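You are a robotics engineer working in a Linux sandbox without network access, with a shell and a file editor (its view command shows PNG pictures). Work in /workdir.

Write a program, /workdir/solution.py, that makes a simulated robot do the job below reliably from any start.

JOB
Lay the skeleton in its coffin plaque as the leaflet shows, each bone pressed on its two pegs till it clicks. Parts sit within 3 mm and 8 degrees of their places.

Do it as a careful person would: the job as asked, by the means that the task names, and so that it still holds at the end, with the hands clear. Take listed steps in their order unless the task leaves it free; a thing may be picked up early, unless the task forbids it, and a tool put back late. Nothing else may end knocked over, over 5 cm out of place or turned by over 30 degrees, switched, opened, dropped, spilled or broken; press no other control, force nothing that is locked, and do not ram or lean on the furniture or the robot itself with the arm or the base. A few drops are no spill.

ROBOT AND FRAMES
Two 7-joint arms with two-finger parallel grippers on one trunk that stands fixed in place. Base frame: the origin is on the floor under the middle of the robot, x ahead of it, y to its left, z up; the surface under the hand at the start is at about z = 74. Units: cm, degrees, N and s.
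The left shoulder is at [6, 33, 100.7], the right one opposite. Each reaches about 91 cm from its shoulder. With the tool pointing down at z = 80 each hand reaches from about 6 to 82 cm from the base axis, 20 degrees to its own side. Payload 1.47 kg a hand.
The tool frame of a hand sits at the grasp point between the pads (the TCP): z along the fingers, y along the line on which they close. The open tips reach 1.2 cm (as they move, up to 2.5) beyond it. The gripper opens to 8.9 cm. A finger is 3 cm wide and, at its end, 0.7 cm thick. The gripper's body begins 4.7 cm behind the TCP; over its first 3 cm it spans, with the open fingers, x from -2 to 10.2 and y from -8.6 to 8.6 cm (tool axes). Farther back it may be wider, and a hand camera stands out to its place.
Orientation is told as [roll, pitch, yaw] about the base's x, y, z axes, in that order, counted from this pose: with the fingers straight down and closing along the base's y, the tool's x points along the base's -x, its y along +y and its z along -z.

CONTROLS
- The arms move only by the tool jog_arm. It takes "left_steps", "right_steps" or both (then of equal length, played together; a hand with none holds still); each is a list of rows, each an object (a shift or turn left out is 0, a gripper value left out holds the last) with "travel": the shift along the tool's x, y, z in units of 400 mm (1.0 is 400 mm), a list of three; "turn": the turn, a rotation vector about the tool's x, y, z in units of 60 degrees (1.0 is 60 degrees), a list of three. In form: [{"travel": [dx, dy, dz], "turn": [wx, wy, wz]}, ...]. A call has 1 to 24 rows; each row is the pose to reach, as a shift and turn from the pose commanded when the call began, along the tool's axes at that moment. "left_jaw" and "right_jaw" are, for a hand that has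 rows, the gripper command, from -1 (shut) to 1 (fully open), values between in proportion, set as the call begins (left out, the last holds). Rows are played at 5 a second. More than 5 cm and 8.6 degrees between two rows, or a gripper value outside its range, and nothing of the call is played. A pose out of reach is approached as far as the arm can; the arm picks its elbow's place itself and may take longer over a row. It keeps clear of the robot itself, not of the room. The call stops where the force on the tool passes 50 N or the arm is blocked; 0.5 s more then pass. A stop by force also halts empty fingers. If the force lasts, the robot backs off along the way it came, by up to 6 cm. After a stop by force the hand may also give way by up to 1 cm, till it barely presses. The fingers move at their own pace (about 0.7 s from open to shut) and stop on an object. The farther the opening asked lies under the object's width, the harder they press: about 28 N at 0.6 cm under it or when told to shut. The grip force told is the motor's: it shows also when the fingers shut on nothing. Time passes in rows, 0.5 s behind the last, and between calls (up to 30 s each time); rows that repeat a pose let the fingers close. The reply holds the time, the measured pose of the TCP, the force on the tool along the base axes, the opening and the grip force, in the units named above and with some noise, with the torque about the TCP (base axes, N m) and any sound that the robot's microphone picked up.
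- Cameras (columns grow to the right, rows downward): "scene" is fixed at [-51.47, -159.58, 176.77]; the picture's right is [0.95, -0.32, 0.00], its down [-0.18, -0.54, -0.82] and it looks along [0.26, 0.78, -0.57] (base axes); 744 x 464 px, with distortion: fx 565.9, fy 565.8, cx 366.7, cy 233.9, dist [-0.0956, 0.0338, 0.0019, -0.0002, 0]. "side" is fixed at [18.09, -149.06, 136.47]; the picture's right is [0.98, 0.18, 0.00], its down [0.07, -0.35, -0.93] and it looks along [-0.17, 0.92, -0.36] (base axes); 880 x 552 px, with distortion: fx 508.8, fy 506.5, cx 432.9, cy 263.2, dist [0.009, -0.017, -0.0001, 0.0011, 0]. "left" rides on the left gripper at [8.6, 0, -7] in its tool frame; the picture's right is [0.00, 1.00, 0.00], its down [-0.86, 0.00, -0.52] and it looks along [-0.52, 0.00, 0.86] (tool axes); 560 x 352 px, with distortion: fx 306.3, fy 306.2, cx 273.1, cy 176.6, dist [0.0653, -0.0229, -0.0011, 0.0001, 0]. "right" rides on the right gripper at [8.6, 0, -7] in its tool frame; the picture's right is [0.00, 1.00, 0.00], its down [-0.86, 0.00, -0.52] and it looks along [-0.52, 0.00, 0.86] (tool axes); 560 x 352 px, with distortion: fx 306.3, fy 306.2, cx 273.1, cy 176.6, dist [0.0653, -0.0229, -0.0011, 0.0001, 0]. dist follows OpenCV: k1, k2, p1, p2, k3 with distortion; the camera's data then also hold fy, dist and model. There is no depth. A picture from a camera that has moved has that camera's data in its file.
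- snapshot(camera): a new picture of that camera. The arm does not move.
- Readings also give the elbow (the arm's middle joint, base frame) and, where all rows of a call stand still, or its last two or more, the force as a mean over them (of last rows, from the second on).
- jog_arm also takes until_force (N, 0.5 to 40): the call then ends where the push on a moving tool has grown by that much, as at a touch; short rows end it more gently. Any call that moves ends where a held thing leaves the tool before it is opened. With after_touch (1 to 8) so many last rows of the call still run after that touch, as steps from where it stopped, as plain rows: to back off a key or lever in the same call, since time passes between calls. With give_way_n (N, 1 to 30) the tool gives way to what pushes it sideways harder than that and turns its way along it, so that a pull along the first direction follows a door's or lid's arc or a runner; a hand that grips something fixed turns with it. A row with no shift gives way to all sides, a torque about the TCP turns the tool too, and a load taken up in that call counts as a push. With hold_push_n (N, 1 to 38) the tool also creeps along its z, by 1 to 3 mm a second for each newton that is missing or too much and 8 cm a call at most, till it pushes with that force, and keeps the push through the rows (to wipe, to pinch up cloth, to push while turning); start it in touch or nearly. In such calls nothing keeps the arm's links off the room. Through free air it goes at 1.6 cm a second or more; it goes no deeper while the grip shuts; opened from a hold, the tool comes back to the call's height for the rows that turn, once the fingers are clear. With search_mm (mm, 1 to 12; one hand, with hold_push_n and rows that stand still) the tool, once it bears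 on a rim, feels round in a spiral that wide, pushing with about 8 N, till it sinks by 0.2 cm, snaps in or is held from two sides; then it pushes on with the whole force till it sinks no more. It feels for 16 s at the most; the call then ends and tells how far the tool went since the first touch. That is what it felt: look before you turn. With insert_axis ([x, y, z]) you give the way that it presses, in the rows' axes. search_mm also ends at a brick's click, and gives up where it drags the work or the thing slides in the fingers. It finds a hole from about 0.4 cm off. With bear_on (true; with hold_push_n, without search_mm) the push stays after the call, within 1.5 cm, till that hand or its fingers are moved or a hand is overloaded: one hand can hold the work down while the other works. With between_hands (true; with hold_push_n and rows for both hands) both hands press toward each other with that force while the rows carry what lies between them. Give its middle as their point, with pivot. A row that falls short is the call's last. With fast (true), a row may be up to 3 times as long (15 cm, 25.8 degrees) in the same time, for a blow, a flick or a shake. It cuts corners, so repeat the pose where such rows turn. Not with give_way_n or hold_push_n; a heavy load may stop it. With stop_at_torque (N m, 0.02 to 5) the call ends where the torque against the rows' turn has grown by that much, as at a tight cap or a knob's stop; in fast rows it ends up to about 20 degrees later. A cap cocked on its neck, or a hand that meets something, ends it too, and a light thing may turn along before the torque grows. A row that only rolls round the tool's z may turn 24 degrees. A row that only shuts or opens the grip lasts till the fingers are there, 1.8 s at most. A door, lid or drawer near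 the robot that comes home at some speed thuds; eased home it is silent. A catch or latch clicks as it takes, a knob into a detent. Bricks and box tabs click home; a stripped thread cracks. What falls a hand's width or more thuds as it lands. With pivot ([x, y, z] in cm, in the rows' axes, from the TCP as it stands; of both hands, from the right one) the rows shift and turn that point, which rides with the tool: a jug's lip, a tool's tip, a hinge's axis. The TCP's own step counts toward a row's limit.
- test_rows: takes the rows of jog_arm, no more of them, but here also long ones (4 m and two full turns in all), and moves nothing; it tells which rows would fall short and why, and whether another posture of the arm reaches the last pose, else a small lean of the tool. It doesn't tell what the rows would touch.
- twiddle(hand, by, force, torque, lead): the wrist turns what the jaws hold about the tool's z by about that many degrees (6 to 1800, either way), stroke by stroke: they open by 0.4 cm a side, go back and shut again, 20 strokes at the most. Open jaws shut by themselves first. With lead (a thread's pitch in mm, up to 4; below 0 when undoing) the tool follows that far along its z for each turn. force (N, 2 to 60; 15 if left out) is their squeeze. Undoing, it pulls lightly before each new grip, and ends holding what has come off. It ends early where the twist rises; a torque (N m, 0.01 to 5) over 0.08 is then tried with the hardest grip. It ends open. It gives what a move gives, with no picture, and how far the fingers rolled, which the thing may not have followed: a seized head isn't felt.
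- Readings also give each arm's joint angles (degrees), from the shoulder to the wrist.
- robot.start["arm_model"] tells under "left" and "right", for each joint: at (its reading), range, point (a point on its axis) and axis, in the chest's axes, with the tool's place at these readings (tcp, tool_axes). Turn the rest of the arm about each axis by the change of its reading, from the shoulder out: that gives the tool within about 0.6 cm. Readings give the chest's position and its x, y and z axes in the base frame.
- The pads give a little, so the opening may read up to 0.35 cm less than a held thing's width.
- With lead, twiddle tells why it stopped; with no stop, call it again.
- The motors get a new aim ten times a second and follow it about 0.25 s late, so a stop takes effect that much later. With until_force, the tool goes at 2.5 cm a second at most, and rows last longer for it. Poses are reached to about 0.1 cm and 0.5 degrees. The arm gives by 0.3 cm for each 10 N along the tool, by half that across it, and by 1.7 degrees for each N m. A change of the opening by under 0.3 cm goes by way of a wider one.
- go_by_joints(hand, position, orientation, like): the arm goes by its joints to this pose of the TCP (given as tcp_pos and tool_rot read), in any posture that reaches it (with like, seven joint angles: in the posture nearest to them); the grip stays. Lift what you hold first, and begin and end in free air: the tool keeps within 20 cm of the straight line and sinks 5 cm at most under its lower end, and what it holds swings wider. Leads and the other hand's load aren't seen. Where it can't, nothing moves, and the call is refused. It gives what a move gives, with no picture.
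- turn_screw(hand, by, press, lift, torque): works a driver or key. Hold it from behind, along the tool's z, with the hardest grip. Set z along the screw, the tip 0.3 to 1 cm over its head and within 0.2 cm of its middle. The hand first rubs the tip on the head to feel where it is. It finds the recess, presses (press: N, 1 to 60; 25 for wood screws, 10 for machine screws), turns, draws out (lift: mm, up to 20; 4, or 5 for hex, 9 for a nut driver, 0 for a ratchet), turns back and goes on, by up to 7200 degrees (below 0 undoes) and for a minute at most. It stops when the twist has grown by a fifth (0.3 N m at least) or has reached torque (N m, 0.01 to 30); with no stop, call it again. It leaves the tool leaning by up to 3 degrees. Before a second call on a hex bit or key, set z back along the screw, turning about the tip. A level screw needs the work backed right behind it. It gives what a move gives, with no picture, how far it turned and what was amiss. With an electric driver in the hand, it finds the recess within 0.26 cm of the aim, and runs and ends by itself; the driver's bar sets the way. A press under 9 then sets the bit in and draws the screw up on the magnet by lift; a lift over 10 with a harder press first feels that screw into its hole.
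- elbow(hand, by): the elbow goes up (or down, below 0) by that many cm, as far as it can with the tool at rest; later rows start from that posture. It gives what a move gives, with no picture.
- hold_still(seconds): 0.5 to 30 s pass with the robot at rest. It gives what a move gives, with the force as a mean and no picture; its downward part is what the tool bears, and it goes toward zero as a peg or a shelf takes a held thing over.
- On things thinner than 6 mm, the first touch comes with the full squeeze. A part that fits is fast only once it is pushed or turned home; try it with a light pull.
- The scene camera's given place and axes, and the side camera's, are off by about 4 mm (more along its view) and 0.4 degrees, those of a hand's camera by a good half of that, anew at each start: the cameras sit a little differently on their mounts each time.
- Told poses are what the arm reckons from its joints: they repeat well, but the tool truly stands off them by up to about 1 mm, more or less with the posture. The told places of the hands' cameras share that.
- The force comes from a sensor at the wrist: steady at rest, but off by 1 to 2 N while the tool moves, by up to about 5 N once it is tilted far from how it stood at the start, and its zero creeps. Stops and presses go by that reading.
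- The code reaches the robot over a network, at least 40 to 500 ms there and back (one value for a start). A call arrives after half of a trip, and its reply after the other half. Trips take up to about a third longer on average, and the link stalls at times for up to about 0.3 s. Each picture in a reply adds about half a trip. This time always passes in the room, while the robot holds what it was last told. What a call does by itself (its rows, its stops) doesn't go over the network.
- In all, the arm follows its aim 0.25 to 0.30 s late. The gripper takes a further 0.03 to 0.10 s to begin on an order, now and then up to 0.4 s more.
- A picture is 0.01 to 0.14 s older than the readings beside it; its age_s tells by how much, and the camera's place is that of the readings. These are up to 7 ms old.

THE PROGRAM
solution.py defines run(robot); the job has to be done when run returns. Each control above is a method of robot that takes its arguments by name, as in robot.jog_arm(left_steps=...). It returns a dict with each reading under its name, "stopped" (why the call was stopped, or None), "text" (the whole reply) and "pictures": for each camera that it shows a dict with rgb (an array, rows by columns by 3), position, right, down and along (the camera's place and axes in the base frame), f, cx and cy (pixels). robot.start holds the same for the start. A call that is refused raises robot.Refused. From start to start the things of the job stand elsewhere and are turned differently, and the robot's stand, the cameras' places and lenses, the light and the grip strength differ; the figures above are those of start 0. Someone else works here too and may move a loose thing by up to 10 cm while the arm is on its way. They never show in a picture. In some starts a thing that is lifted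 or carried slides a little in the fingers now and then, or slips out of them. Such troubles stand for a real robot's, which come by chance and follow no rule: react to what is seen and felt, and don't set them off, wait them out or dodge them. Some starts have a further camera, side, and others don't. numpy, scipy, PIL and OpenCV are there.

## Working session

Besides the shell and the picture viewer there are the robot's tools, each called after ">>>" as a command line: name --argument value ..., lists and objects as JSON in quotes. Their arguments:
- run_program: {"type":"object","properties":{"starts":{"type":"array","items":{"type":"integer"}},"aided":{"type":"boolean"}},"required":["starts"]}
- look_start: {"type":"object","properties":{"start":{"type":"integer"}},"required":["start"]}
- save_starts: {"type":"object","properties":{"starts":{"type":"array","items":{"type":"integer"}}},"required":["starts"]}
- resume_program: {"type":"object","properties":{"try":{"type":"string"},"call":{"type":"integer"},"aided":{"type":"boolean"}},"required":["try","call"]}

Start 0 reads:
time: 0.0
left_tcp_pos: [42.83, 31.77, 106.73]
left_tool_rot: [-0.1, 0.1, -0.1]
left_force: [0.0, 0.0, 0.0]
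left_moment: [0.0, 0.0, 0.0]
left_gripper_width: 8.89
left_grip_force: 0.0
left_joint angles: [65.3, -35.8, -46.8, 120.3, -25.1, 86.5, -153.8]
left_elbow: [3.51, 47.5, 126.6]
right_tcp_pos: [43.89, -14.64, 105.13]
right_tool_rot: [0.0, 0.0, 0.0]
right_force: [0.0, 0.0, 0.0]
right_moment: [0.0, 0.0, 0.0]
right_gripper_width: 8.89
right_grip_force: 0.1
right_joint angles: [83.3, -18.8, -49.5, 114.8, -14.5, 78.0, -141.6]
right_elbow: [9.21, -39.6, 129.5]
chest position: [-0.01, -0.01, 100.71]
chest axes: [[1.0, -0.0002, 0.0], [0.0002, 1.0, 0.0], [0.0, 0.0, 1.0]]
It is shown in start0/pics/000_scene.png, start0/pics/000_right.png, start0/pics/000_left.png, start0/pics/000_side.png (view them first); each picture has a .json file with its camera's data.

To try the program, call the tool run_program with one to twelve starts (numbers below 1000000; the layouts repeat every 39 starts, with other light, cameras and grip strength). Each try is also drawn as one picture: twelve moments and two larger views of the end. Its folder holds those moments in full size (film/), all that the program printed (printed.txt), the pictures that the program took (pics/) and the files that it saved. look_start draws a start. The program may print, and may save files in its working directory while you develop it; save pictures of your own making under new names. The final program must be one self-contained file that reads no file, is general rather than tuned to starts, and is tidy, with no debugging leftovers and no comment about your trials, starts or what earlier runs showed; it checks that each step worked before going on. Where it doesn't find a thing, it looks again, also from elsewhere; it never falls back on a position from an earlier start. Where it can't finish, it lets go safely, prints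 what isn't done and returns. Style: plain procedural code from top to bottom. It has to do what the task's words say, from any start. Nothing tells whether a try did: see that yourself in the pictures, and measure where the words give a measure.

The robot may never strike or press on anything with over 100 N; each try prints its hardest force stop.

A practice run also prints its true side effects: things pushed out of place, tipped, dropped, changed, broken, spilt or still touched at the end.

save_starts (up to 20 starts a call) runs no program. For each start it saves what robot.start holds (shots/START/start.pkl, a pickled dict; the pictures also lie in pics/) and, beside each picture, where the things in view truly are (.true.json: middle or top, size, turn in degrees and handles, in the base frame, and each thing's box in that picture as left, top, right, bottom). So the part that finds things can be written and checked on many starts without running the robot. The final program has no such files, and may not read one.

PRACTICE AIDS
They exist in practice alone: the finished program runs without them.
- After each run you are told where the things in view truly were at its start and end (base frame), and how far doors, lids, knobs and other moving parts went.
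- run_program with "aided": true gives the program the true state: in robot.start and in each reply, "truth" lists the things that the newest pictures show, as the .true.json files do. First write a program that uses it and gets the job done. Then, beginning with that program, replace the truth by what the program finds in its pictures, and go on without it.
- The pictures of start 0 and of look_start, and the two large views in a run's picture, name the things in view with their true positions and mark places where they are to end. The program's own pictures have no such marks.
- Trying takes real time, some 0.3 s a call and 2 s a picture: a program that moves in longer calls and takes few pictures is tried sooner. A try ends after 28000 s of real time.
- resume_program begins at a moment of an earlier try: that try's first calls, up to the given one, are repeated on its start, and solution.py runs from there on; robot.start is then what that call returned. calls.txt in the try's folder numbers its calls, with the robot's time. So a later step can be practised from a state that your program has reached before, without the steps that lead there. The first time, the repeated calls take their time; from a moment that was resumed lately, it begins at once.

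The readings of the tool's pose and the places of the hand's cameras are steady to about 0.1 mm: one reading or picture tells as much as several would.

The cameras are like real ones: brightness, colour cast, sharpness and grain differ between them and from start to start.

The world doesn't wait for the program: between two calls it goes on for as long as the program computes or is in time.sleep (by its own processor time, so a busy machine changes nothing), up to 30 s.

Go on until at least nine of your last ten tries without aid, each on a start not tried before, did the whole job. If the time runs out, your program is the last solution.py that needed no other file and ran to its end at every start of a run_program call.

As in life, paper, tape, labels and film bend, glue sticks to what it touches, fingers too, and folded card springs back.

```bash
cd /workdir; ls -laR . | head -50; for f in start0/pics/*.json; do echo $f; cat $f; echo; done; nproc; free -g; python3 -c "import cv2, scipy, numpy; print(cv2.__version__, scipy.__version__, numpy.__version__)"
```

```text
.:
total 16
drwxr-xr-x  4 agent agent 4096 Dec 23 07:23 .
drwxr-xr-x 22 root  root  4096 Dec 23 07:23 ..
drwxr-xr-x  2 agent agent 4096 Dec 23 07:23 pics
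drwxr-xr-x  3 agent agent 4096 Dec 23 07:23 start0

./pics:
total 8
drwxr-xr-x 2 agent agent 4096 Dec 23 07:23 .
drwxr-xr-x 4 agent agent 4096 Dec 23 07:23 ..

./start0:
total 12
drwxr-xr-x 3 agent agent 4096 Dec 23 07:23 .
drwxr-xr-x 4 agent agent 4096 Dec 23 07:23 ..
drwxr-xr-x 2 agent agent 4096 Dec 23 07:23 pics

./start0/pics:
total 1808
drwxr-xr-x 2 agent agent   4096 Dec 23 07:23 .
drwxr-xr-x 3 agent agent   4096 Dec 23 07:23 ..
-rw-r--r-- 1 agent agent    270 Jan  1  1970 000_left.json
-rw-r--r-- 1 agent agent 291262 Jan  1  1970 000_left.png
-rw-r--r-- 1 agent agent    270 Jan  1  1970 000_right.json
-rw-r--r-- 1 agent agent 272070 Jan  1  1970 000_right.png
-rw-r--r-- 1 agent agent    277 Jan  1  1970 000_scene.json
-rw-r--r-- 1 agent agent 515005 Jan  1  1970 000_scene.png
-rw-r--r-- 1 agent agent    273 Jan  1  1970 000_side.json
-rw-r--r-- 1 agent agent 737554 Jan  1  1970 000_side.png
start0/pics/000_left.json
{"position": [34.28, 31.81, 113.82], "right": [0.0, 1.0, -0.0015], "down": [0.8569, 0.0008, 0.5155], "along": [0.5155, -0.0013, -0.8569], "f": 306.3, "cx": 273.1, "cy": 176.6, "fy": 306.2, "dist": [0.0653, -0.0229, -0.0011, 0.0001, 0], "model": "radial", "age_s": 0.022}
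start0/pics/000_right.json
{"position": [35.29, -14.62, 112.15], "right": [-0.0007, 1.0, 0.0008], "down": [0.856, 0.0002, 0.5169], "along": [0.5169, 0.001, -0.856], "f": 306.3, "cx": 273.1, "cy": 176.6, "fy": 306.2, "dist": [0.0653, -0.0229, -0.0011, 0.0001, 0], "model": "radial", "age_s": 0.046}
start0/pics/000_scene.json
{"position": [-51.47, -159.58, 176.77], "right": [0.947, -0.3212, 0.0], "down": [-0.1846, -0.5441, -0.8185], "along": [0.2629, 0.7751, -0.5746], "f": 565.9, "cx": 366.7, "cy": 233.9, "fy": 565.8, "dist": [-0.0956, 0.0338, 0.0019, -0.0002, 0], "model": "radial", "age_s": 0.035}
start0/pics/000_side.json
{"position": [18.09, -149.06, 136.47], "right": [0.9832, 0.1824, 0.0], "down": [0.0657, -0.354, -0.9329], "along": [-0.1701, 0.9173, -0.3601], "f": 508.8, "cx": 432.9, "cy": 263.2, "fy": 506.5, "dist": [0.009, -0.017, -0.0001, 0.0011, 0], "model": "radial", "age_s": 0.047}
2
               total        used        free      shared  buff/cache   available
Mem:               3           0           3           0           0           3
Swap:              0           0           0
4.12.0 1.16.1 2.3.5
```

View /workdir/start0/pics/000_scene.png

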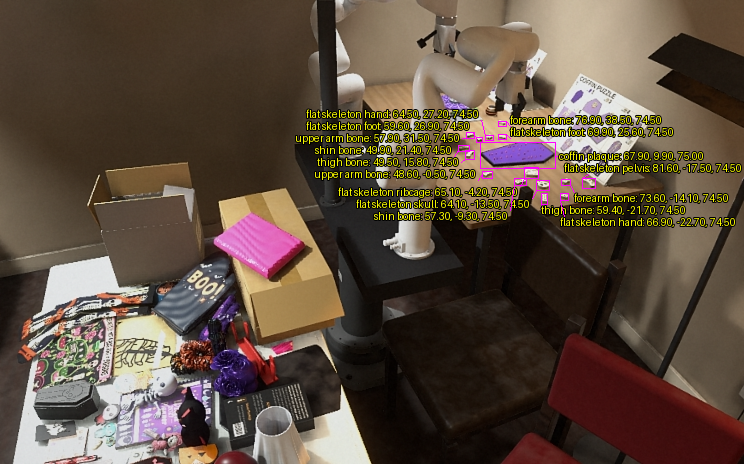

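View /workdir/start0/pics/000_right.png

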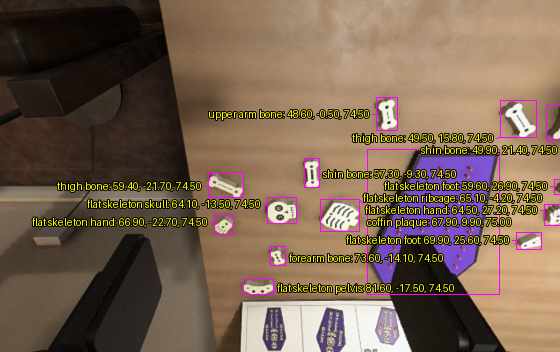

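View /workdir/start0/pics/000_left.png

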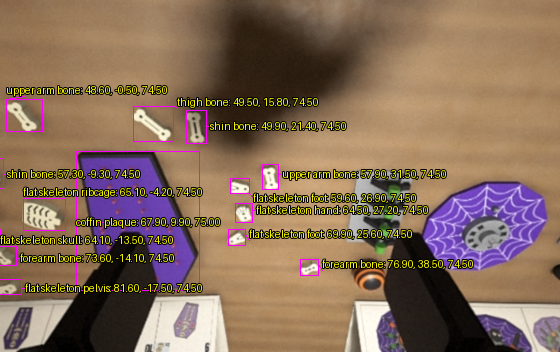

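View /workdir/start0/pics/000_side.png

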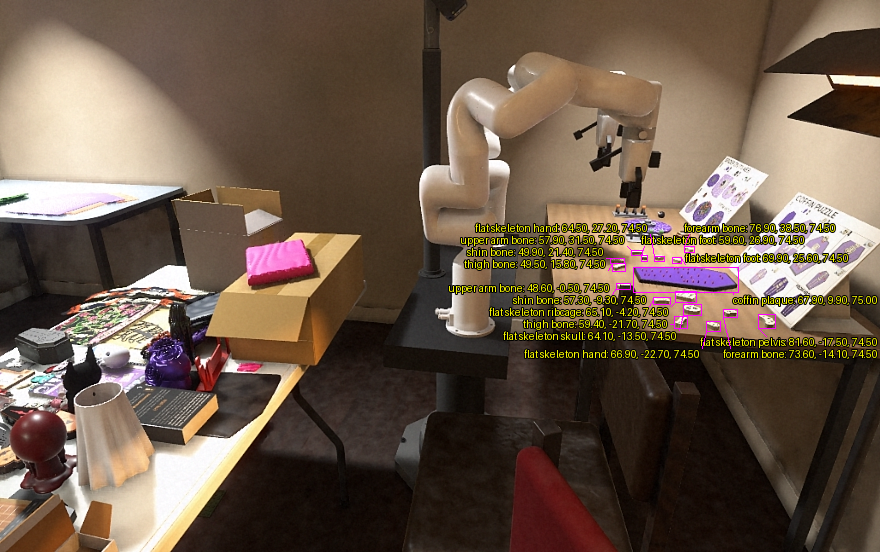

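>>> save_starts --starts '[0,1,2,3,4,5,6,7,8,9,10,11,12,13,14,15,16,17,18,19]'

```text
shots/0: start.pkl, pics/000_scene.true.json, pics/000_right.true.json, pics/000_left.true.json, pics/000_side.true.json
shots/1: start.pkl, pics/000_scene.true.json, pics/000_right.true.json, pics/000_left.true.json, pics/000_side.true.json
shots/2: start.pkl, pics/000_scene.true.json, pics/000_right.true.json, pics/000_left.true.json, pics/000_side.true.json
shots/3: start.pkl, pics/000_scene.true.json, pics/000_right.true.json, pics/000_left.true.json, pics/000_side.true.json
shots/4: start.pkl, pics/000_scene.true.json, pics/000_right.true.json, pics/000_left.true.json, pics/000_side.true.json
shots/5: start.pkl, pics/000_scene.true.json, pics/000_right.true.json, pics/000_left.true.json, pics/000_side.true.json
shots/6: start.pkl, pics/000_scene.true.json, pics/000_right.true.json, pics/000_left.true.json, pics/000_side.true.json
shots/7: start.pkl, pics/000_scene.true.json, pics/000_right.true.json, pics/000_left.true.json, pics/000_side.true.json
shots/8: start.pkl, pics/000_scene.true.json, pics/000_right.true.json, pics/000_left.true.json, pics/000_side.true.json
shots/9: start.pkl, pics/000_scene.true.json, pics/000_right.true.json, pics/000_left.true.json, pics/000_side.true.json
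shots/10: start.pkl, pics/000_scene.true.json, pics/000_right.true.json, pics/000_left.true.json, pics/000_side.true.json
shots/11: start.pkl, pics/000_scene.true.json, pics/000_right.true.json, pics/000_left.true.json, pics/000_side.true.json
shots/12: start.pkl, pics/000_scene.true.json, pics/000_right.true.json, pics/000_left.true.json, pics/000_side.true.json
shots/13: start.pkl, pics/000_scene.true.json, pics/000_right.true.json, pics/000_left.true.json, pics/000_side.true.json
shots/14: start.pkl, pics/000_scene.true.json, pics/000_right.true.json, pics/000_left.true.json, pics/000_side.true.json
shots/15: start.pkl, pics/000_scene.true.json, pics/000_right.true.json, pics/000_left.true.json, pics/000_side.true.json
shots/16: start.pkl, pics/000_scene.true.json, pics/000_right.true.json, pics/000_left.true.json, pics/000_side.true.json
shots/17: start.pkl, pics/000_scene.true.json, pics/000_right.true.json, pics/000_left.true.json, pics/000_side.true.json
shots/18: start.pkl, pics/000_scene.true.json, pics/000_right.true.json, pics/000_left.true.json, pics/000_side.true.json
shots/19: start.pkl, pics/000_scene.true.json, pics/000_right.true.json, pics/000_left.true.json, pics/000_side.true.json
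```

>>> look_start --start 1

```text
time: 0.0
left_tcp_pos: [37.12, 12.6, 108.44]
left_tool_rot: [0.0, 0.0, 0.1]
left_force: [0.0, 0.0, 0.0]
left_moment: [0.0, 0.0, 0.0]
left_gripper_width: 8.89
left_grip_force: 0.1
left_joint angles: [60.9, -22.5, -22.1, 118.0, -8.4, 83.1, -138.6]
left_elbow: [4.39, 39.92, 129.58]
right_tcp_pos: [48.04, -23.33, 101.01]
right_tool_rot: [-0.1, 0.0, 0.1]
right_force: [0.0, 0.0, 0.0]
right_moment: [0.0, 0.0, 0.0]
right_gripper_width: 8.89
right_grip_force: 0.1
right_joint angles: [93.8, -30.4, -67.5, 117.8, -28.8, 76.7, -143.3]
right_elbow: [11.71, -45.72, 126.99]
chest position: [-0.01, 0.01, 100.71]
chest axes: [[1.0, 0.0, 0.0], [0.0, 1.0, 0.0], [0.0, 0.0, 1.0]]
pictures: runs/002_start1/pics/000_scene.png, runs/002_start1/pics/000_right.png, runs/002_start1/pics/000_left.png, runs/002_start1/pics/000_side.png
```

```bash
cd /workdir; ls; ls shots/0 shots/0/pics runs/*; cat shots/0/pics/000_right.true.json; echo; python3 -c "
import pickle
d=pickle.load(open('shots/0/start.pkl','rb'))
for k,v in d.items():
    if k=='pictures':
        for c,p in v.items(): print(c,{a:(b if a!='rgb' else b.shape) for a,b in p.items()})
    else: print(k,repr(v))
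"
```

```text
pics
runs
shots
start0
runs/002_start1:
pics

shots/0:
pics
start.pkl

shots/0/pics:
000_left.json
000_left.png
000_left.true.json
000_right.json
000_right.png
000_right.true.json
000_scene.json
000_scene.png
000_scene.true.json
000_side.json
000_side.png
000_side.true.json
{"time_s": 0.0, "things": [{"name": "coffin plaque", "centre": [67.9, 9.9, 75.0], "size": [17.4, 28.0, 2.0], "yaw": -89.0, "tilt": 0, "foot_top_z": [74.0, 76.0], "box": [367, 149, 499, 294]}, {"name": "flat skeleton ribcage", "centre": [65.1, -4.2, 74.5], "size": [4.8, 5.2, 1.1], "yaw": 156.0, "tilt": 0, "foot_top_z": [74.0, 75.1], "box": [320, 199, 359, 231]}, {"name": "flat skeleton skull", "centre": [64.1, -13.5, 74.5], "size": [4.2, 4.4, 1.1], "yaw": -173.0, "tilt": 0, "foot_top_z": [74.0, 75.1], "box": [267, 197, 296, 223]}, {"name": "flat skeleton pelvis", "centre": [81.6, -17.5, 74.5], "size": [5.4, 2.7, 1.1], "yaw": 89.0, "tilt": 0, "foot_top_z": [74.0, 75.1], "box": [243, 279, 273, 294]}, {"name": "thigh bone", "centre": [49.5, 15.8, 74.5], "size": [1.9, 5.0, 1.1], "yaw": 135.0, "tilt": 0, "foot_top_z": [74.0, 75.1], "box": [500, 100, 536, 137]}, {"name": "thigh bone", "centre": [59.4, -21.7, 74.5], "size": [1.9, 5.0, 1.1], "yaw": 151.0, "tilt": 0, "foot_top_z": [74.0, 75.1], "box": [208, 172, 243, 197]}, {"name": "shin bone", "centre": [49.9, 21.4, 74.5], "size": [1.9, 4.2, 1.1], "yaw": 92.0, "tilt": 0, "foot_top_z": [74.0, 75.1], "box": [546, 105, 562, 139]}, {"name": "shin bone", "centre": [57.3, -9.3, 74.5], "size": [1.9, 4.2, 1.1], "yaw": 97.0, "tilt": 0, "foot_top_z": [74.0, 75.1], "box": [304, 158, 319, 187]}, {"name": "flat skeleton foot", "centre": [69.9, 25.6, 74.5], "size": [2.0, 2.8, 1.1], "yaw": -150.0, "tilt": 0, "foot_top_z": [74.0, 75.1], "box": [516, 232, 541,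 249]}, {"name": "flat skeleton foot", "centre": [59.6, 26.9, 74.5], "size": [2.0, 2.8, 1.1], "yaw": -7.0, "tilt": 0, "foot_top_z": [74.0, 75.1], "box": [554, 179, 561, 194]}, {"name": "upper arm bone", "centre": [57.9, 31.5, 74.5], "size": [1.9, 3.7, 1.1], "yaw": 100.0, "tilt": 0, "foot_top_z": [74.0, 75.1]}, {"name": "upper arm bone", "centre": [48.6, -0.5, 74.5], "size": [1.9, 3.7, 1.1], "yaw": 108.0, "tilt": 0, "foot_top_z": [74.0, 75.1], "box": [376, 97, 397, 130]}, {"name": "forearm bone", "centre": [76.9, 38.5, 74.5], "size": [1.9, 3.1, 1.1], "yaw": -150.0, "tilt": 0, "foot_top_z": [74.0, 75.1]}, {"name": "forearm bone", "centre": [73.6, -14.1, 74.5], "size": [1.9, 3.1, 1.1], "yaw": 110.0, "tilt": 0, "foot_top_z": [74.0, 75.1], "box": [270, 246, 285, 265]}, {"name": "flat skeleton hand", "centre": [64.5, 27.2, 74.5], "size": [2.2, 2.8, 1.1], "yaw": -72.0, "tilt": 0, "foot_top_z": [74.0, 75.1], "box": [544, 204, 562, 225]}, {"name": "flat skeleton hand", "centre": [66.9, -22.7, 74.5], "size": [2.2, 2.8, 1.1], "yaw": 48.0, "tilt": 0, "foot_top_z": [74.0, 75.1], "box": [214, 215, 233, 234]}]}
stopped None
text 'time: 0.0\nleft_tcp_pos: [42.83, 31.77, 106.73]\nleft_tool_rot: [-0.1, 0.1, -0.1]\nleft_force: [0.0, 0.0, 0.0]\nleft_moment: [0.0, 0.0, 0.0]\nleft_gripper_width: 8.89\nleft_grip_force: 0.0\nleft_joint angles: [65.3, -35.8, -46.8, 120.3, -25.1, 86.5, -153.8]\nleft_elbow: [3.51, 47.5, 126.6]\nright_tcp_pos: [43.89, -14.64, 105.13]\nright_tool_rot: [0.0, 0.0, 0.0]\nright_force: [0.0, 0.0, 0.0]\nright_moment: [0.0, 0.0, 0.0]\nright_gripper_width: 8.89\nright_grip_force: 0.1\nright_joint angles: [83.3, -18.8, -49.5, 114.8, -14.5, 78.0, -141.6]\nright_elbow: [9.21, -39.6, 129.5]\nchest position: [-0.01, -0.01, 100.71]\nchest axes: [[1.0, -0.0002, 0.0], [0.0002, 1.0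, 0.0], [0.0, 0.0, 1.0]]'
time 0.0
left_tcp_pos [42.83, 31.77, 106.73]
left_tool_rot [-0.1, 0.1, -0.1]
left_force [0.0, 0.0, 0.0]
left_moment [0.0, 0.0, 0.0]
left_gripper_width 8.89
left_grip_force 0.0
left_joint angles [65.3, -35.8, -46.8, 120.3, -25.1, 86.5, -153.8]
left_elbow [3.51, 47.5, 126.6]
right_tcp_pos [43.89, -14.64, 105.13]
right_tool_rot [0.0, 0.0, 0.0]
right_force [0.0, 0.0, 0.0]
right_moment [0.0, 0.0, 0.0]
right_gripper_width 8.89
right_grip_force 0.1
right_joint angles [83.3, -18.8, -49.5, 114.8, -14.5, 78.0, -141.6]
right_elbow [9.21, -39.6, 129.5]
chest position [-0.01, -0.01, 100.71]
chest axes [[1.0, -0.0002, 0.0], [0.0002, 1.0, 0.0], [0.0, 0.0, 1.0]]
scene {'position': array([ -51.47, -159.58,  176.77]), 'right': array([ 0.947 , -0.3212,  0.    ]), 'down': array([-0.1846, -0.5441, -0.8185]), 'along': array([ 0.2629,  0.7751, -0.5746]), 'f': 565.9, 'cx': 366.7, 'cy': 233.9, 'fy': 565.8, 'dist': array([-0.0956,  0.0338,  0.0019, -0.0002,  0.    ]), 'model': 'radial', 'age_s': 0.035, 'rgb': (464, 744, 3)}
right {'position': array([ 35.29, -14.62, 112.15]), 'right': array([-7.e-04,  1.e+00,  8.e-04]), 'down': array([8.560e-01, 2.000e-04, 5.169e-01]), 'along': array([ 0.5169,  0.001 , -0.856 ]), 'f': 306.3, 'cx': 273.1, 'cy': 176.6, 'fy': 306.2, 'dist': array([ 0.0653, -0.0229, -0.0011,  0.0001,  0.    ]), 'model': 'radial', 'age_s': 0.046, 'rgb': (352, 560, 3)}
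left {'position': array([ 34.28,  31.81, 113.82]), 'right': array([ 0.    ,  1.    , -0.0015]), 'down': array([8.569e-01, 8.000e-04, 5.155e-01]), 'along': array([ 0.5155, -0.0013, -0.8569]), 'f': 306.3, 'cx': 273.1, 'cy': 176.6, 'fy': 306.2, 'dist': array([ 0.0653, -0.0229, -0.0011,  0.0001,  0.    ]), 'model': 'radial', 'age_s': 0.022, 'rgb': (352, 560, 3)}
side {'position': array([  18.09, -149.06,  136.47]), 'right': array([0.9832, 0.1824, 0.    ]), 'down': array([ 0.0657, -0.354 , -0.9329]), 'along': array([-0.1701,  0.9173, -0.3601]), 'f': 508.8, 'cx': 432.9, 'cy': 263.2, 'fy': 506.5, 'dist': array([ 0.009 , -0.017 , -0.0001,  0.0011,  0.    ]), 'model': 'radial', 'age_s': 0.047, 'rgb': (552, 880, 3)}
arm_model {'left': {'at': [65.32, -35.82, -46.76, 120.29, -25.14, 86.45, -153.81], 'range': [[-175.0, 175.0], [-116.0, 118.0], [-175.0, 175.0], [-3.0, 181.0], [-175.0, 175.0], [-95.0, 178.0], [-175.0, 175.0]], 'point': [[6.0, 33.0, 0.0], [6.0, 33.0, 0.0], [-1.16, 48.58, 23.76], [3.53, 47.53, 25.86], [36.05, 35.19, 30.71], [36.05, 35.19, 30.71], [42.85, 31.81, 21.0]], 'axis': [[0.0, 0.0, -1.0], [0.9086, 0.4176, 0.0], [0.2444, -0.5318, -0.8109], [0.3758, 0.8228, -0.4263], [-0.8951, 0.4414, 0.0627], [0.4421, 0.897, -0.0025], [0.0018, 0.0019, 1.0]], 'slides': [False, False, False, False, False, False, False], 'tcp': [42.82, 31.78, 6.02], 'tool_axes': [[-1.0, 0.0008, 0.0018], [0.0008, 1.0, -0.0019], [-0.0018, -0.0019, -1.0]]}, 'right': {'at': [83.32, -18.77, -49.55, 114.76, -14.49, 78.04, -141.62], 'range': [[-175.0, 175.0], [-116.0, 118.0], [-175.0, 175.0], [-3.0, 181.0], [-175.0, 175.0], [-95.0, 178.0], [-175.0, 175.0]], 'point': [[6.0, -33.0, 0.0], [6.0, -33.0, 0.0], [4.9, -42.36, 27.74], [9.25, -39.63, 28.84], [37.93, -19.37, 29.09], [37.93, -19.37, 29.09], [43.89, -14.65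, 19.4]], 'axis': [[0.0, 0.0, 1.0], [-0.9932, 0.1164, 0.0], [-0.0374, -0.3196, 0.9468], [-0.5606, 0.7911, 0.2448], [0.7669, 0.6075, -0.2069], [-0.6209, 0.7839, 0.0001], [0.0002, 0.0003, -1.0]], 'slides': [False, False, False, False, False, False, False], 'tcp': [43.9, -14.65, 4.42], 'tool_axes': [[-1.0, -0.0001, -0.0002], [-0.0001, 1.0, 0.0003], [0.0002, 0.0003, -1.0]]}}
```

View /workdir/runs/002_start1/pics/000_right.png

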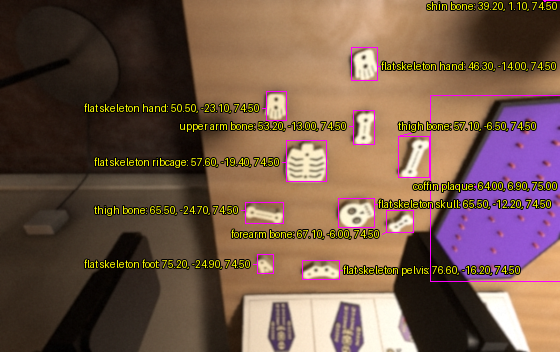

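View /workdir/runs/002_start1/pics/000_left.png

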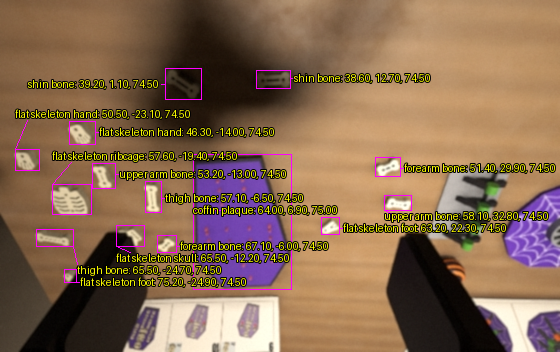

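View /workdir/runs/002_start1/pics/000_scene.png

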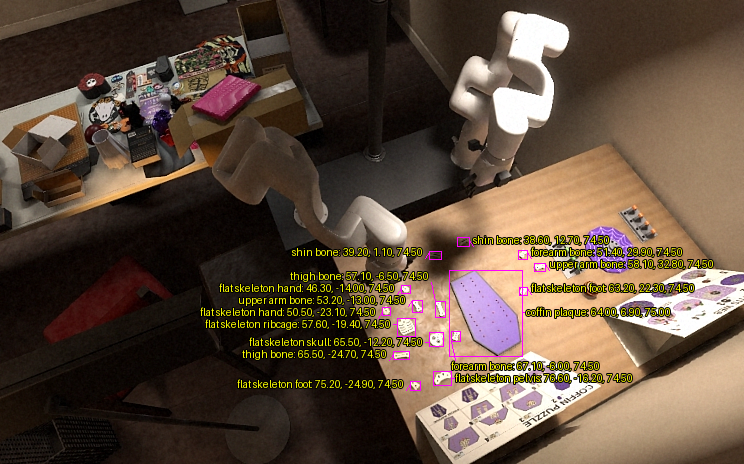

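>>> save_starts --starts '[20,21,22,23,24,25,26,27,28,29,30,31,32,33,34,35,36,37,38]'

```text
shots/20: start.pkl, pics/000_scene.true.json, pics/000_right.true.json, pics/000_left.true.json, pics/000_side.true.json
shots/21: start.pkl, pics/000_scene.true.json, pics/000_right.true.json, pics/000_left.true.json, pics/000_side.true.json
shots/22: start.pkl, pics/000_scene.true.json, pics/000_right.true.json, pics/000_left.true.json, pics/000_side.true.json
shots/23: start.pkl, pics/000_scene.true.json, pics/000_right.true.json, pics/000_left.true.json, pics/000_side.true.json
shots/24: start.pkl, pics/000_scene.true.json, pics/000_right.true.json, pics/000_left.true.json, pics/000_side.true.json
shots/25: start.pkl, pics/000_scene.true.json, pics/000_right.true.json, pics/000_left.true.json, pics/000_side.true.json
shots/26: start.pkl, pics/000_scene.true.json, pics/000_right.true.json, pics/000_left.true.json, pics/000_side.true.json
shots/27: start.pkl, pics/000_scene.true.json, pics/000_right.true.json, pics/000_left.true.json, pics/000_side.true.json
shots/28: start.pkl, pics/000_scene.true.json, pics/000_right.true.json, pics/000_left.true.json, pics/000_side.true.json
shots/29: start.pkl, pics/000_scene.true.json, pics/000_right.true.json, pics/000_left.true.json, pics/000_side.true.json
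shots/30: start.pkl, pics/000_scene.true.json, pics/000_right.true.json, pics/000_left.true.json, pics/000_side.true.json
shots/31: start.pkl, pics/000_scene.true.json, pics/000_right.true.json, pics/000_left.true.json, pics/000_side.true.json
shots/32: start.pkl, pics/000_scene.true.json, pics/000_right.true.json, pics/000_left.true.json, pics/000_side.true.json
shots/33: start.pkl, pics/000_scene.true.json, pics/000_right.true.json, pics/000_left.true.json, pics/000_side.true.json
shots/34: start.pkl, pics/000_scene.true.json, pics/000_right.true.json, pics/000_left.true.json, pics/000_side.true.json
shots/35: start.pkl, pics/000_scene.true.json, pics/000_right.true.json, pics/000_left.true.json, pics/000_side.true.json
shots/36: start.pkl, pics/000_scene.true.json, pics/000_right.true.json, pics/000_left.true.json, pics/000_side.true.json
shots/37: start.pkl, pics/000_scene.true.json, pics/000_right.true.json, pics/000_left.true.json, pics/000_side.true.json
shots/38: start.pkl, pics/000_scene.true.json, pics/000_right.true.json, pics/000_left.true.json, pics/000_side.true.json
```

```bash
cd /workdir; cat > stats.py <<'E'
import json,glob,pickle,numpy as np
for s in range(39):
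    try: d=pickle.load(open(f'shots/{s}/start.pkl','rb'))
    except Exception as e: continue
    th={}
    for f in glob.glob(f'shots/{s}/pics/*.true.json'):
        for t in json.load(open(f))['things']:
            th[(t['name'],tuple(t['centre']))]=t
    pl=[t for t in th.values() if 'plaque' in t['name']][0]
    b=np.array([t['centre'] for t in th.values() if 'plaque' not in t['name']])
    D=np.linalg.norm(b[:,None,:2]-b[None,:,:2],axis=2)+np.eye(len(b))*99
    print(s,len(b),'pl',pl['centre'],pl['size'],pl['yaw'],'x',b[:,0].min(),b[:,0].max(),'y',b[:,1].min(),b[:,1].max(),'z',b[:,2].min(),b[:,2].max(),'dmin %.1f'%D.min(),list(d['pictures']),d['left_tcp_pos'],d['right_tcp_pos'], d['chest position'])
    sz={t['name']:t['size'] for t in th.values()}
    if s<4: print(sz)
E
python3 stats.py
```

```text
0 15 pl [67.9, 9.9, 75.0] [17.4, 28.0, 2.0] -89.0 x 48.6 81.6 y -22.7 38.5 z 74.5 74.5 dmin 4.9 ['scene', 'right', 'left', 'side'] [42.83, 31.77, 106.73] [43.89, -14.64, 105.13] [-0.01, -0.01, 100.71]
{'coffin plaque': [17.4, 28.0, 2.0], 'flat skeleton ribcage': [4.8, 5.2, 1.1], 'flat skeleton skull': [4.2, 4.4, 1.1], 'flat skeleton pelvis': [5.4, 2.7, 1.1], 'thigh bone': [1.9, 5.0, 1.1], 'shin bone': [1.9, 4.2, 1.1], 'flat skeleton foot': [2.0, 2.8, 1.1], 'upper arm bone': [1.9, 3.7, 1.1], 'forearm bone': [1.9, 3.1, 1.1], 'flat skeleton hand': [2.2, 2.8, 1.1]}
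1 15 pl [64.0, 6.9, 75.0] [17.4, 28.0, 2.0] -86.0 x 38.6 76.6 y -24.9 32.8 z 74.5 74.5 dmin 6.4 ['scene', 'right', 'left', 'side'] [37.12, 12.6, 108.44] [48.04, -23.33, 101.01] [-0.01, 0.01, 100.71]
{'coffin plaque': [17.4, 28.0, 2.0], 'flat skeleton ribcage': [4.8, 5.2, 1.1], 'flat skeleton skull': [4.2, 4.4, 1.1], 'flat skeleton pelvis': [5.4, 2.7, 1.1], 'thigh bone': [1.9, 5.0, 1.1], 'shin bone': [1.9, 4.2, 1.1], 'flat skeleton foot': [2.0, 2.8, 1.1], 'upper arm bone': [1.9, 3.7, 1.1], 'forearm bone': [1.9, 3.1, 1.1], 'flat skeleton hand': [2.2, 2.8, 1.1]}
2 15 pl [58.0, -1.4, 75.0] [17.4, 28.0, 2.0] -86.0 x 34.5 71.8 y -33.4 29.0 z 74.5 74.5 dmin 4.6 ['scene', 'right', 'left', 'side'] [44.94, 10.89, 99.68] [52.0, -31.01, 102.99] [-0.0, 0.01, 100.71]
{'coffin plaque': [17.4, 28.0, 2.0], 'flat skeleton ribcage': [4.8, 5.2, 1.1], 'flat skeleton skull': [4.2, 4.4, 1.1], 'flat skeleton pelvis': [5.4, 2.7, 1.1], 'thigh bone': [1.9, 5.0, 1.1], 'shin bone': [1.9, 4.2, 1.1], 'flat skeleton foot': [2.0, 2.8, 1.1], 'upper arm bone': [1.9, 3.7, 1.1], 'forearm bone': [1.9, 3.1, 1.1], 'flat skeleton hand': [2.2, 2.8, 1.1]}
3 15 pl [59.4, -0.7, 75.0] [17.4, 28.0, 2.0] -90.0 x 33.9 79.8 y -31.3 25.0 z 74.5 74.5 dmin 7.4 ['scene', 'right', 'left', 'side'] [43.11, 16.91, 107.7] [54.31, -31.9, 97.7] [0.0, 0.0, 100.69]
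{'coffin plaque': [17.4, 28.0, 2.0], 'flat skeleton ribcage': [4.8, 5.2, 1.1], 'flat skeleton skull': [4.2, 4.4, 1.1], 'flat skeleton pelvis': [5.4, 2.7, 1.1], 'thigh bone': [1.9, 5.0, 1.1], 'shin bone': [1.9, 4.2, 1.1], 'flat skeleton foot': [2.0, 2.8, 1.1], 'upper arm bone': [1.9, 3.7, 1.1], 'forearm bone': [1.9, 3.1, 1.1], 'flat skeleton hand': [2.2, 2.8, 1.1]}
4 15 pl [58.9, 2.9, 75.0] [17.4, 28.0, 2.0] -96.0 x 35.7 71.8 y -27.8 33.2 z 74.5 74.5 dmin 5.2 ['scene', 'right', 'left', 'side'] [42.58, 18.07, 101.48] [42.65, -17.95, 102.95] [-0.0, -0.01, 100.71]
5 15 pl [65.3, -4.0, 75.0] [17.4, 28.0, 2.0] -91.0 x 40.0 82.6 y -38.4 17.3 z 74.5 74.5 dmin 6.6 ['scene', 'right', 'left', 'side'] [45.71, 7.29, 98.39] [38.65, -32.98, 107.35] [0.0, 0.01, 100.69]
6 15 pl [60.1, -1.2, 75.0] [17.4, 28.0, 2.0] -87.0 x 33.9 71.9 y -32.4 28.7 z 74.5 74.5 dmin 7.9 ['scene', 'right', 'left', 'side'] [44.73, 11.84, 103.41] [37.82, -26.62, 108.19] [-0.0, -0.01, 100.69]
7 15 pl [64.0, -1.0, 75.0] [17.4, 28.0, 2.0] -90.0 x 38.1 86.7 y -32.3 22.7 z 74.5 74.5 dmin 5.6 ['scene', 'right', 'left', 'side'] [44.29, 13.5, 105.54] [41.57, -20.15, 107.15] [-0.01, 0.01, 100.69]
8 15 pl [65.4, 5.4, 75.0] [17.4, 28.0, 2.0] -89.0 x 36.2 75.6 y -27.5 31.5 z 74.5 74.5 dmin 6.4 ['scene', 'right', 'left', 'side'] [40.13, 23.12, 104.68] [41.69, -20.12, 106.1] [0.0, 0.0, 100.72]
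9 15 pl [59.2, -5.2, 75.0] [17.4, 28.0, 2.0] -89.0 x 34.2 71.0 y -32.6 21.4 z 74.5 74.5 dmin 6.1 ['scene', 'right', 'left', 'side'] [38.89, 4.58, 105.22] [47.51, -29.67, 104.28] [-0.01, 0.01, 100.7]
10 15 pl [70.0, 5.4, 75.0] [17.4, 28.0, 2.0] -93.0 x 47.1 85.9 y -22.8 32.3 z 74.5 74.5 dmin 6.0 ['scene', 'right', 'left', 'side'] [44.07, 14.17, 99.75] [44.12, -13.96, 103.43] [-0.01, 0.0, 100.7]
11 15 pl [69.3, 8.7, 75.0] [17.4, 28.0, 2.0] -92.0 x 45.9 85.3 y -23.7 37.2 z 74.5 74.5 dmin 6.5 ['scene', 'right', 'left', 'side'] [42.37, 18.56, 107.92] [44.5, -12.83, 103.72] [-0.01, -0.0, 100.7]
12 15 pl [59.0, 4.0, 75.0] [17.4, 28.0, 2.0] -90.0 x 35.6 71.0 y -23.7 27.1 z 74.5 74.5 dmin 6.4 ['scene', 'right', 'left', 'side'] [43.0, 17.11, 104.38] [50.48, -22.2, 97.94] [-0.01, -0.0, 100.71]
13 15 pl [64.0, 9.0, 75.0] [17.4, 28.0, 2.0] -90.0 x 38.6 80.8 y -24.3 31.8 z 74.5 74.5 dmin 6.5 ['scene', 'right', 'left', 'side'] [43.32, 16.17, 104.89] [41.97, -19.49, 108.07] [0.0, 0.01, 100.68]
14 15 pl [59.7, 13.1, 75.0] [17.4, 28.0, 2.0] -93.0 x 33.8 70.2 y -13.6 42.4 z 74.5 74.5 dmin 6.7 ['scene', 'right', 'left', 'side'] [40.25, 32.77, 105.34] [52.67, -2.5, 98.56] [0.01, 0.0, 100.71]
15 15 pl [70.2, 12.3, 75.0] [17.4, 28.0, 2.0] -87.0 x 43.3 83.3 y -17.1 36.9 z 74.5 74.5 dmin 6.1 ['scene', 'right', 'left', 'side'] [42.65, 32.19, 106.25] [45.35, -9.27, 104.38] [-0.0, -0.0, 100.7]
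16 15 pl [64.0, -1.0, 75.0] [17.4, 28.0, 2.0] -90.0 x 39.2 77.0 y -32.9 26.2 z 74.5 74.5 dmin 6.8 ['scene', 'right', 'left', 'side'] [44.43, 12.79, 105.25] [46.52, -27.77, 102.29] [0.0, -0.02, 100.71]
17 15 pl [69.3, 12.9, 75.0] [17.4, 28.0, 2.0] -89.0 x 42.0 88.6 y -19.9 44.8 z 74.5 74.5 dmin 5.7 ['scene', 'right', 'left', 'side'] [37.79, 26.69, 106.6] [44.04, -14.19, 98.75] [0.01, 0.01, 100.7]
18 15 pl [64.0, -6.0, 75.0] [17.4, 28.0, 2.0] -90.0 x 36.4 78.3 y -36.0 14.0 z 74.5 74.5 dmin 6.0 ['scene', 'right', 'left', 'side'] [45.0, 10.72, 101.91] [40.59, -22.29, 108.5] [-0.01, -0.01, 100.69]
19 15 pl [64.0, 9.0, 75.0] [17.4, 28.0, 2.0] -90.0 x 42.3 85.5 y -21.6 37.0 z 74.5 74.5 dmin 6.5 ['scene', 'right', 'left', 'side'] [42.63, 32.18, 105.55] [50.01, -8.81, 98.76] [-0.02, -0.0, 100.7]
20 15 pl [58.4, 12.3, 75.0] [17.4, 28.0, 2.0] -89.0 x 31.1 70.6 y -14.5 37.2 z 74.5 74.5 dmin 7.4 ['scene', 'right', 'left', 'side'] [37.28, 27.4, 108.65] [38.82, -5.34, 108.01] [0.01, -0.01, 100.68]
21 15 pl [55.7, 14.9, 75.0] [17.4, 28.0, 2.0] -90.0 x 37.1 70.2 y -19.7 42.9 z 74.5 74.5 dmin 5.8 ['scene', 'right', 'left', 'side'] [44.7, 29.2, 102.39] [36.97, -12.89, 107.79] [-0.01, -0.0, 100.69]
22 15 pl [64.0, 14.0, 75.0] [17.4, 28.0, 2.0] -90.0 x 40.0 77.4 y -16.4 43.7 z 74.5 74.5 dmin 5.9 ['scene', 'right', 'left', 'side'] [43.54, 29.73, 103.9] [44.48, -13.0, 101.48] [0.01, 0.02, 100.71]
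23 15 pl [50.6, 0.0, 75.0] [17.4, 28.0, 2.0] -88.0 x 43.7 77.6 y -32.3 24.9 z 74.5 74.5 dmin 4.7 ['scene', 'right', 'left', 'side'] [43.25, 16.48, 105.07] [43.59, -15.64, 104.79] [-0.0, -0.01, 100.69]
24 15 pl [64.7, 9.6, 75.0] [17.4, 28.0, 2.0] -91.0 x 44.8 85.5 y -20.3 31.4 z 74.5 74.5 dmin 5.3 ['scene', 'right', 'left', 'side'] [39.88, 23.44, 106.76] [44.3, -13.29, 98.73] [0.01, -0.01, 100.69]
25 15 pl [70.1, 4.0, 75.0] [17.4, 28.0, 2.0] -88.0 x 49.8 83.7 y -27.2 30.4 z 74.5 74.5 dmin 6.7 ['scene', 'right', 'left', 'side'] [36.38, 14.61, 108.52] [42.92, -17.39, 102.96] [-0.01, -0.01, 100.71]
26 15 pl [64.0, 9.0, 75.0] [17.4, 28.0, 2.0] -90.0 x 37.4 82.5 y -19.3 35.9 z 74.5 74.5 dmin 5.6 ['scene', 'right', 'left', 'side'] [41.92, 19.63, 107.08] [44.66, -12.18, 102.48] [0.0, -0.01, 100.7]
27 15 pl [57.5, 1.3, 75.0] [17.4, 28.0, 2.0] -99.0 x 34.0 79.5 y -25.9 29.4 z 74.5 74.5 dmin 5.6 ['scene', 'right', 'left', 'side'] [44.31, 13.37, 104.79] [41.88, -19.67, 106.51] [0.0, 0.02, 100.73]
28 15 pl [64.0, -1.0, 75.0] [17.4, 28.0, 2.0] -90.0 x 40.4 84.7 y -33.2 23.0 z 74.5 74.5 dmin 5.4 ['scene', 'right', 'left', 'side'] [48.87, 21.64, 98.49] [52.76, -22.51, 99.97] [0.01, -0.01, 100.7]
29 15 pl [59.0, 9.0, 75.0] [17.4, 28.0, 2.0] -90.0 x 38.0 68.6 y -18.9 37.8 z 74.5 74.5 dmin 6.9 ['scene', 'right', 'left', 'side'] [45.35, 29.24, 106.77] [42.71, -17.88, 104.64] [0.0, 0.0, 100.7]
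30 15 pl [69.0, 0.7, 75.0] [17.4, 28.0, 2.0] -90.0 x 40.6 80.2 y -27.1 27.1 z 74.5 74.5 dmin 6.6 ['scene', 'right', 'left', 'side'] [59.85, 20.5, 98.23] [41.93, -19.55, 101.51] [-0.0, 0.01, 100.69]
31 15 pl [68.9, -2.0, 75.0] [17.4, 28.0, 2.0] -91.0 x 40.7 81.8 y -31.9 26.5 z 74.5 74.5 dmin 6.3 ['scene', 'right', 'left', 'side'] [57.13, 21.65, 97.66] [45.27, -24.94, 99.91] [0.01, 0.0, 100.7]
32 15 pl [59.0, -1.0, 75.0] [17.4, 28.0, 2.0] -90.0 x 30.4 81.8 y -31.8 21.8 z 74.5 74.5 dmin 5.7 ['scene', 'right', 'left', 'side'] [44.91, 11.37, 99.93] [39.89, -23.43, 103.73] [0.0, -0.01, 100.71]
33 15 pl [56.2, 13.5, 75.0] [17.4, 28.0, 2.0] 176.0 x 34.1 78.4 y -17.7 40.9 z 74.5 74.5 dmin 6.5 ['scene', 'right', 'left', 'side'] [45.15, 28.5, 102.61] [42.74, -17.77, 103.68] [-0.01, 0.01, 100.71]
34 15 pl [59.0, 14.0, 75.0] [17.4, 28.0, 2.0] -90.0 x 30.1 70.3 y -18.7 41.0 z 74.5 74.5 dmin 5.8 ['scene', 'right', 'left', 'side'] [37.94, 26.53, 105.93] [45.22, -9.95, 102.82] [0.0, 0.01, 100.7]
35 15 pl [62.4, 0.9, 75.0] [17.4, 28.0, 2.0] -98.0 x 35.5 76.5 y -29.2 29.9 z 74.5 74.5 dmin 5.1 ['scene', 'right', 'left', 'side'] [43.18, 16.71, 101.47] [43.37, -16.22, 106.18] [-0.0, 0.01, 100.71]
36 15 pl [69.2, 14.1, 75.0] [17.4, 28.0, 2.0] -89.0 x 51.4 81.2 y -15.1 44.1 z 74.5 74.5 dmin 6.0 ['scene', 'right', 'left', 'side'] [37.14, 27.58, 108.59] [44.92, -11.31, 101.64] [0.01, 0.01, 100.69]
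37 15 pl [69.0, -1.0, 75.0] [17.4, 28.0, 2.0] -90.0 x 44.2 90.8 y -33.2 23.3 z 74.5 74.5 dmin 6.2 ['scene', 'right', 'left', 'side'] [43.62, 15.39, 103.96] [41.97, -19.56, 102.02] [-0.01, 0.02, 100.68]
38 15 pl [59.3, 13.1, 75.0] [17.4, 28.0, 2.0] -92.0 x 38.0 74.4 y -22.9 38.7 z 74.5 74.5 dmin 6.1 ['scene', 'right', 'left', 'side'] [40.06, 23.18, 106.26] [36.25, -14.88, 108.11] [-0.01, 0.01, 100.7]
```

```bash
cd /workdir; cat > sheet.py <<'E'
import pickle,numpy as np,cv2,sys
cam=sys.argv[1]; ss=[int(a) for a in sys.argv[3:]]
ims=[]
for s in ss:
    d=pickle.load(open(f'shots/{s}/start.pkl','rb'))
    im=d['pictures'][cam]['rgb'][:,:,::-1].copy()
    im=cv2.resize(im,(560,352),interpolation=cv2.INTER_AREA)
    cv2.putText(im,str(s),(5,20),0,0.7,(0,255,0),2)
    ims.append(im)
while len(ims)%3: ims.append(ims[0]*0)
cv2.imwrite(sys.argv[2],np.vstack([np.hstack(ims[i:i+3]) for i in range(0,len(ims),3)]))
E
mkdir -p v; python3 sheet.py right v/r0.png 0 2 3 5 7 17 23 33 37; python3 sheet.py scene v/s0.png 0 2 3 5 7 17 23 33 37
```

```text
(no output)
```

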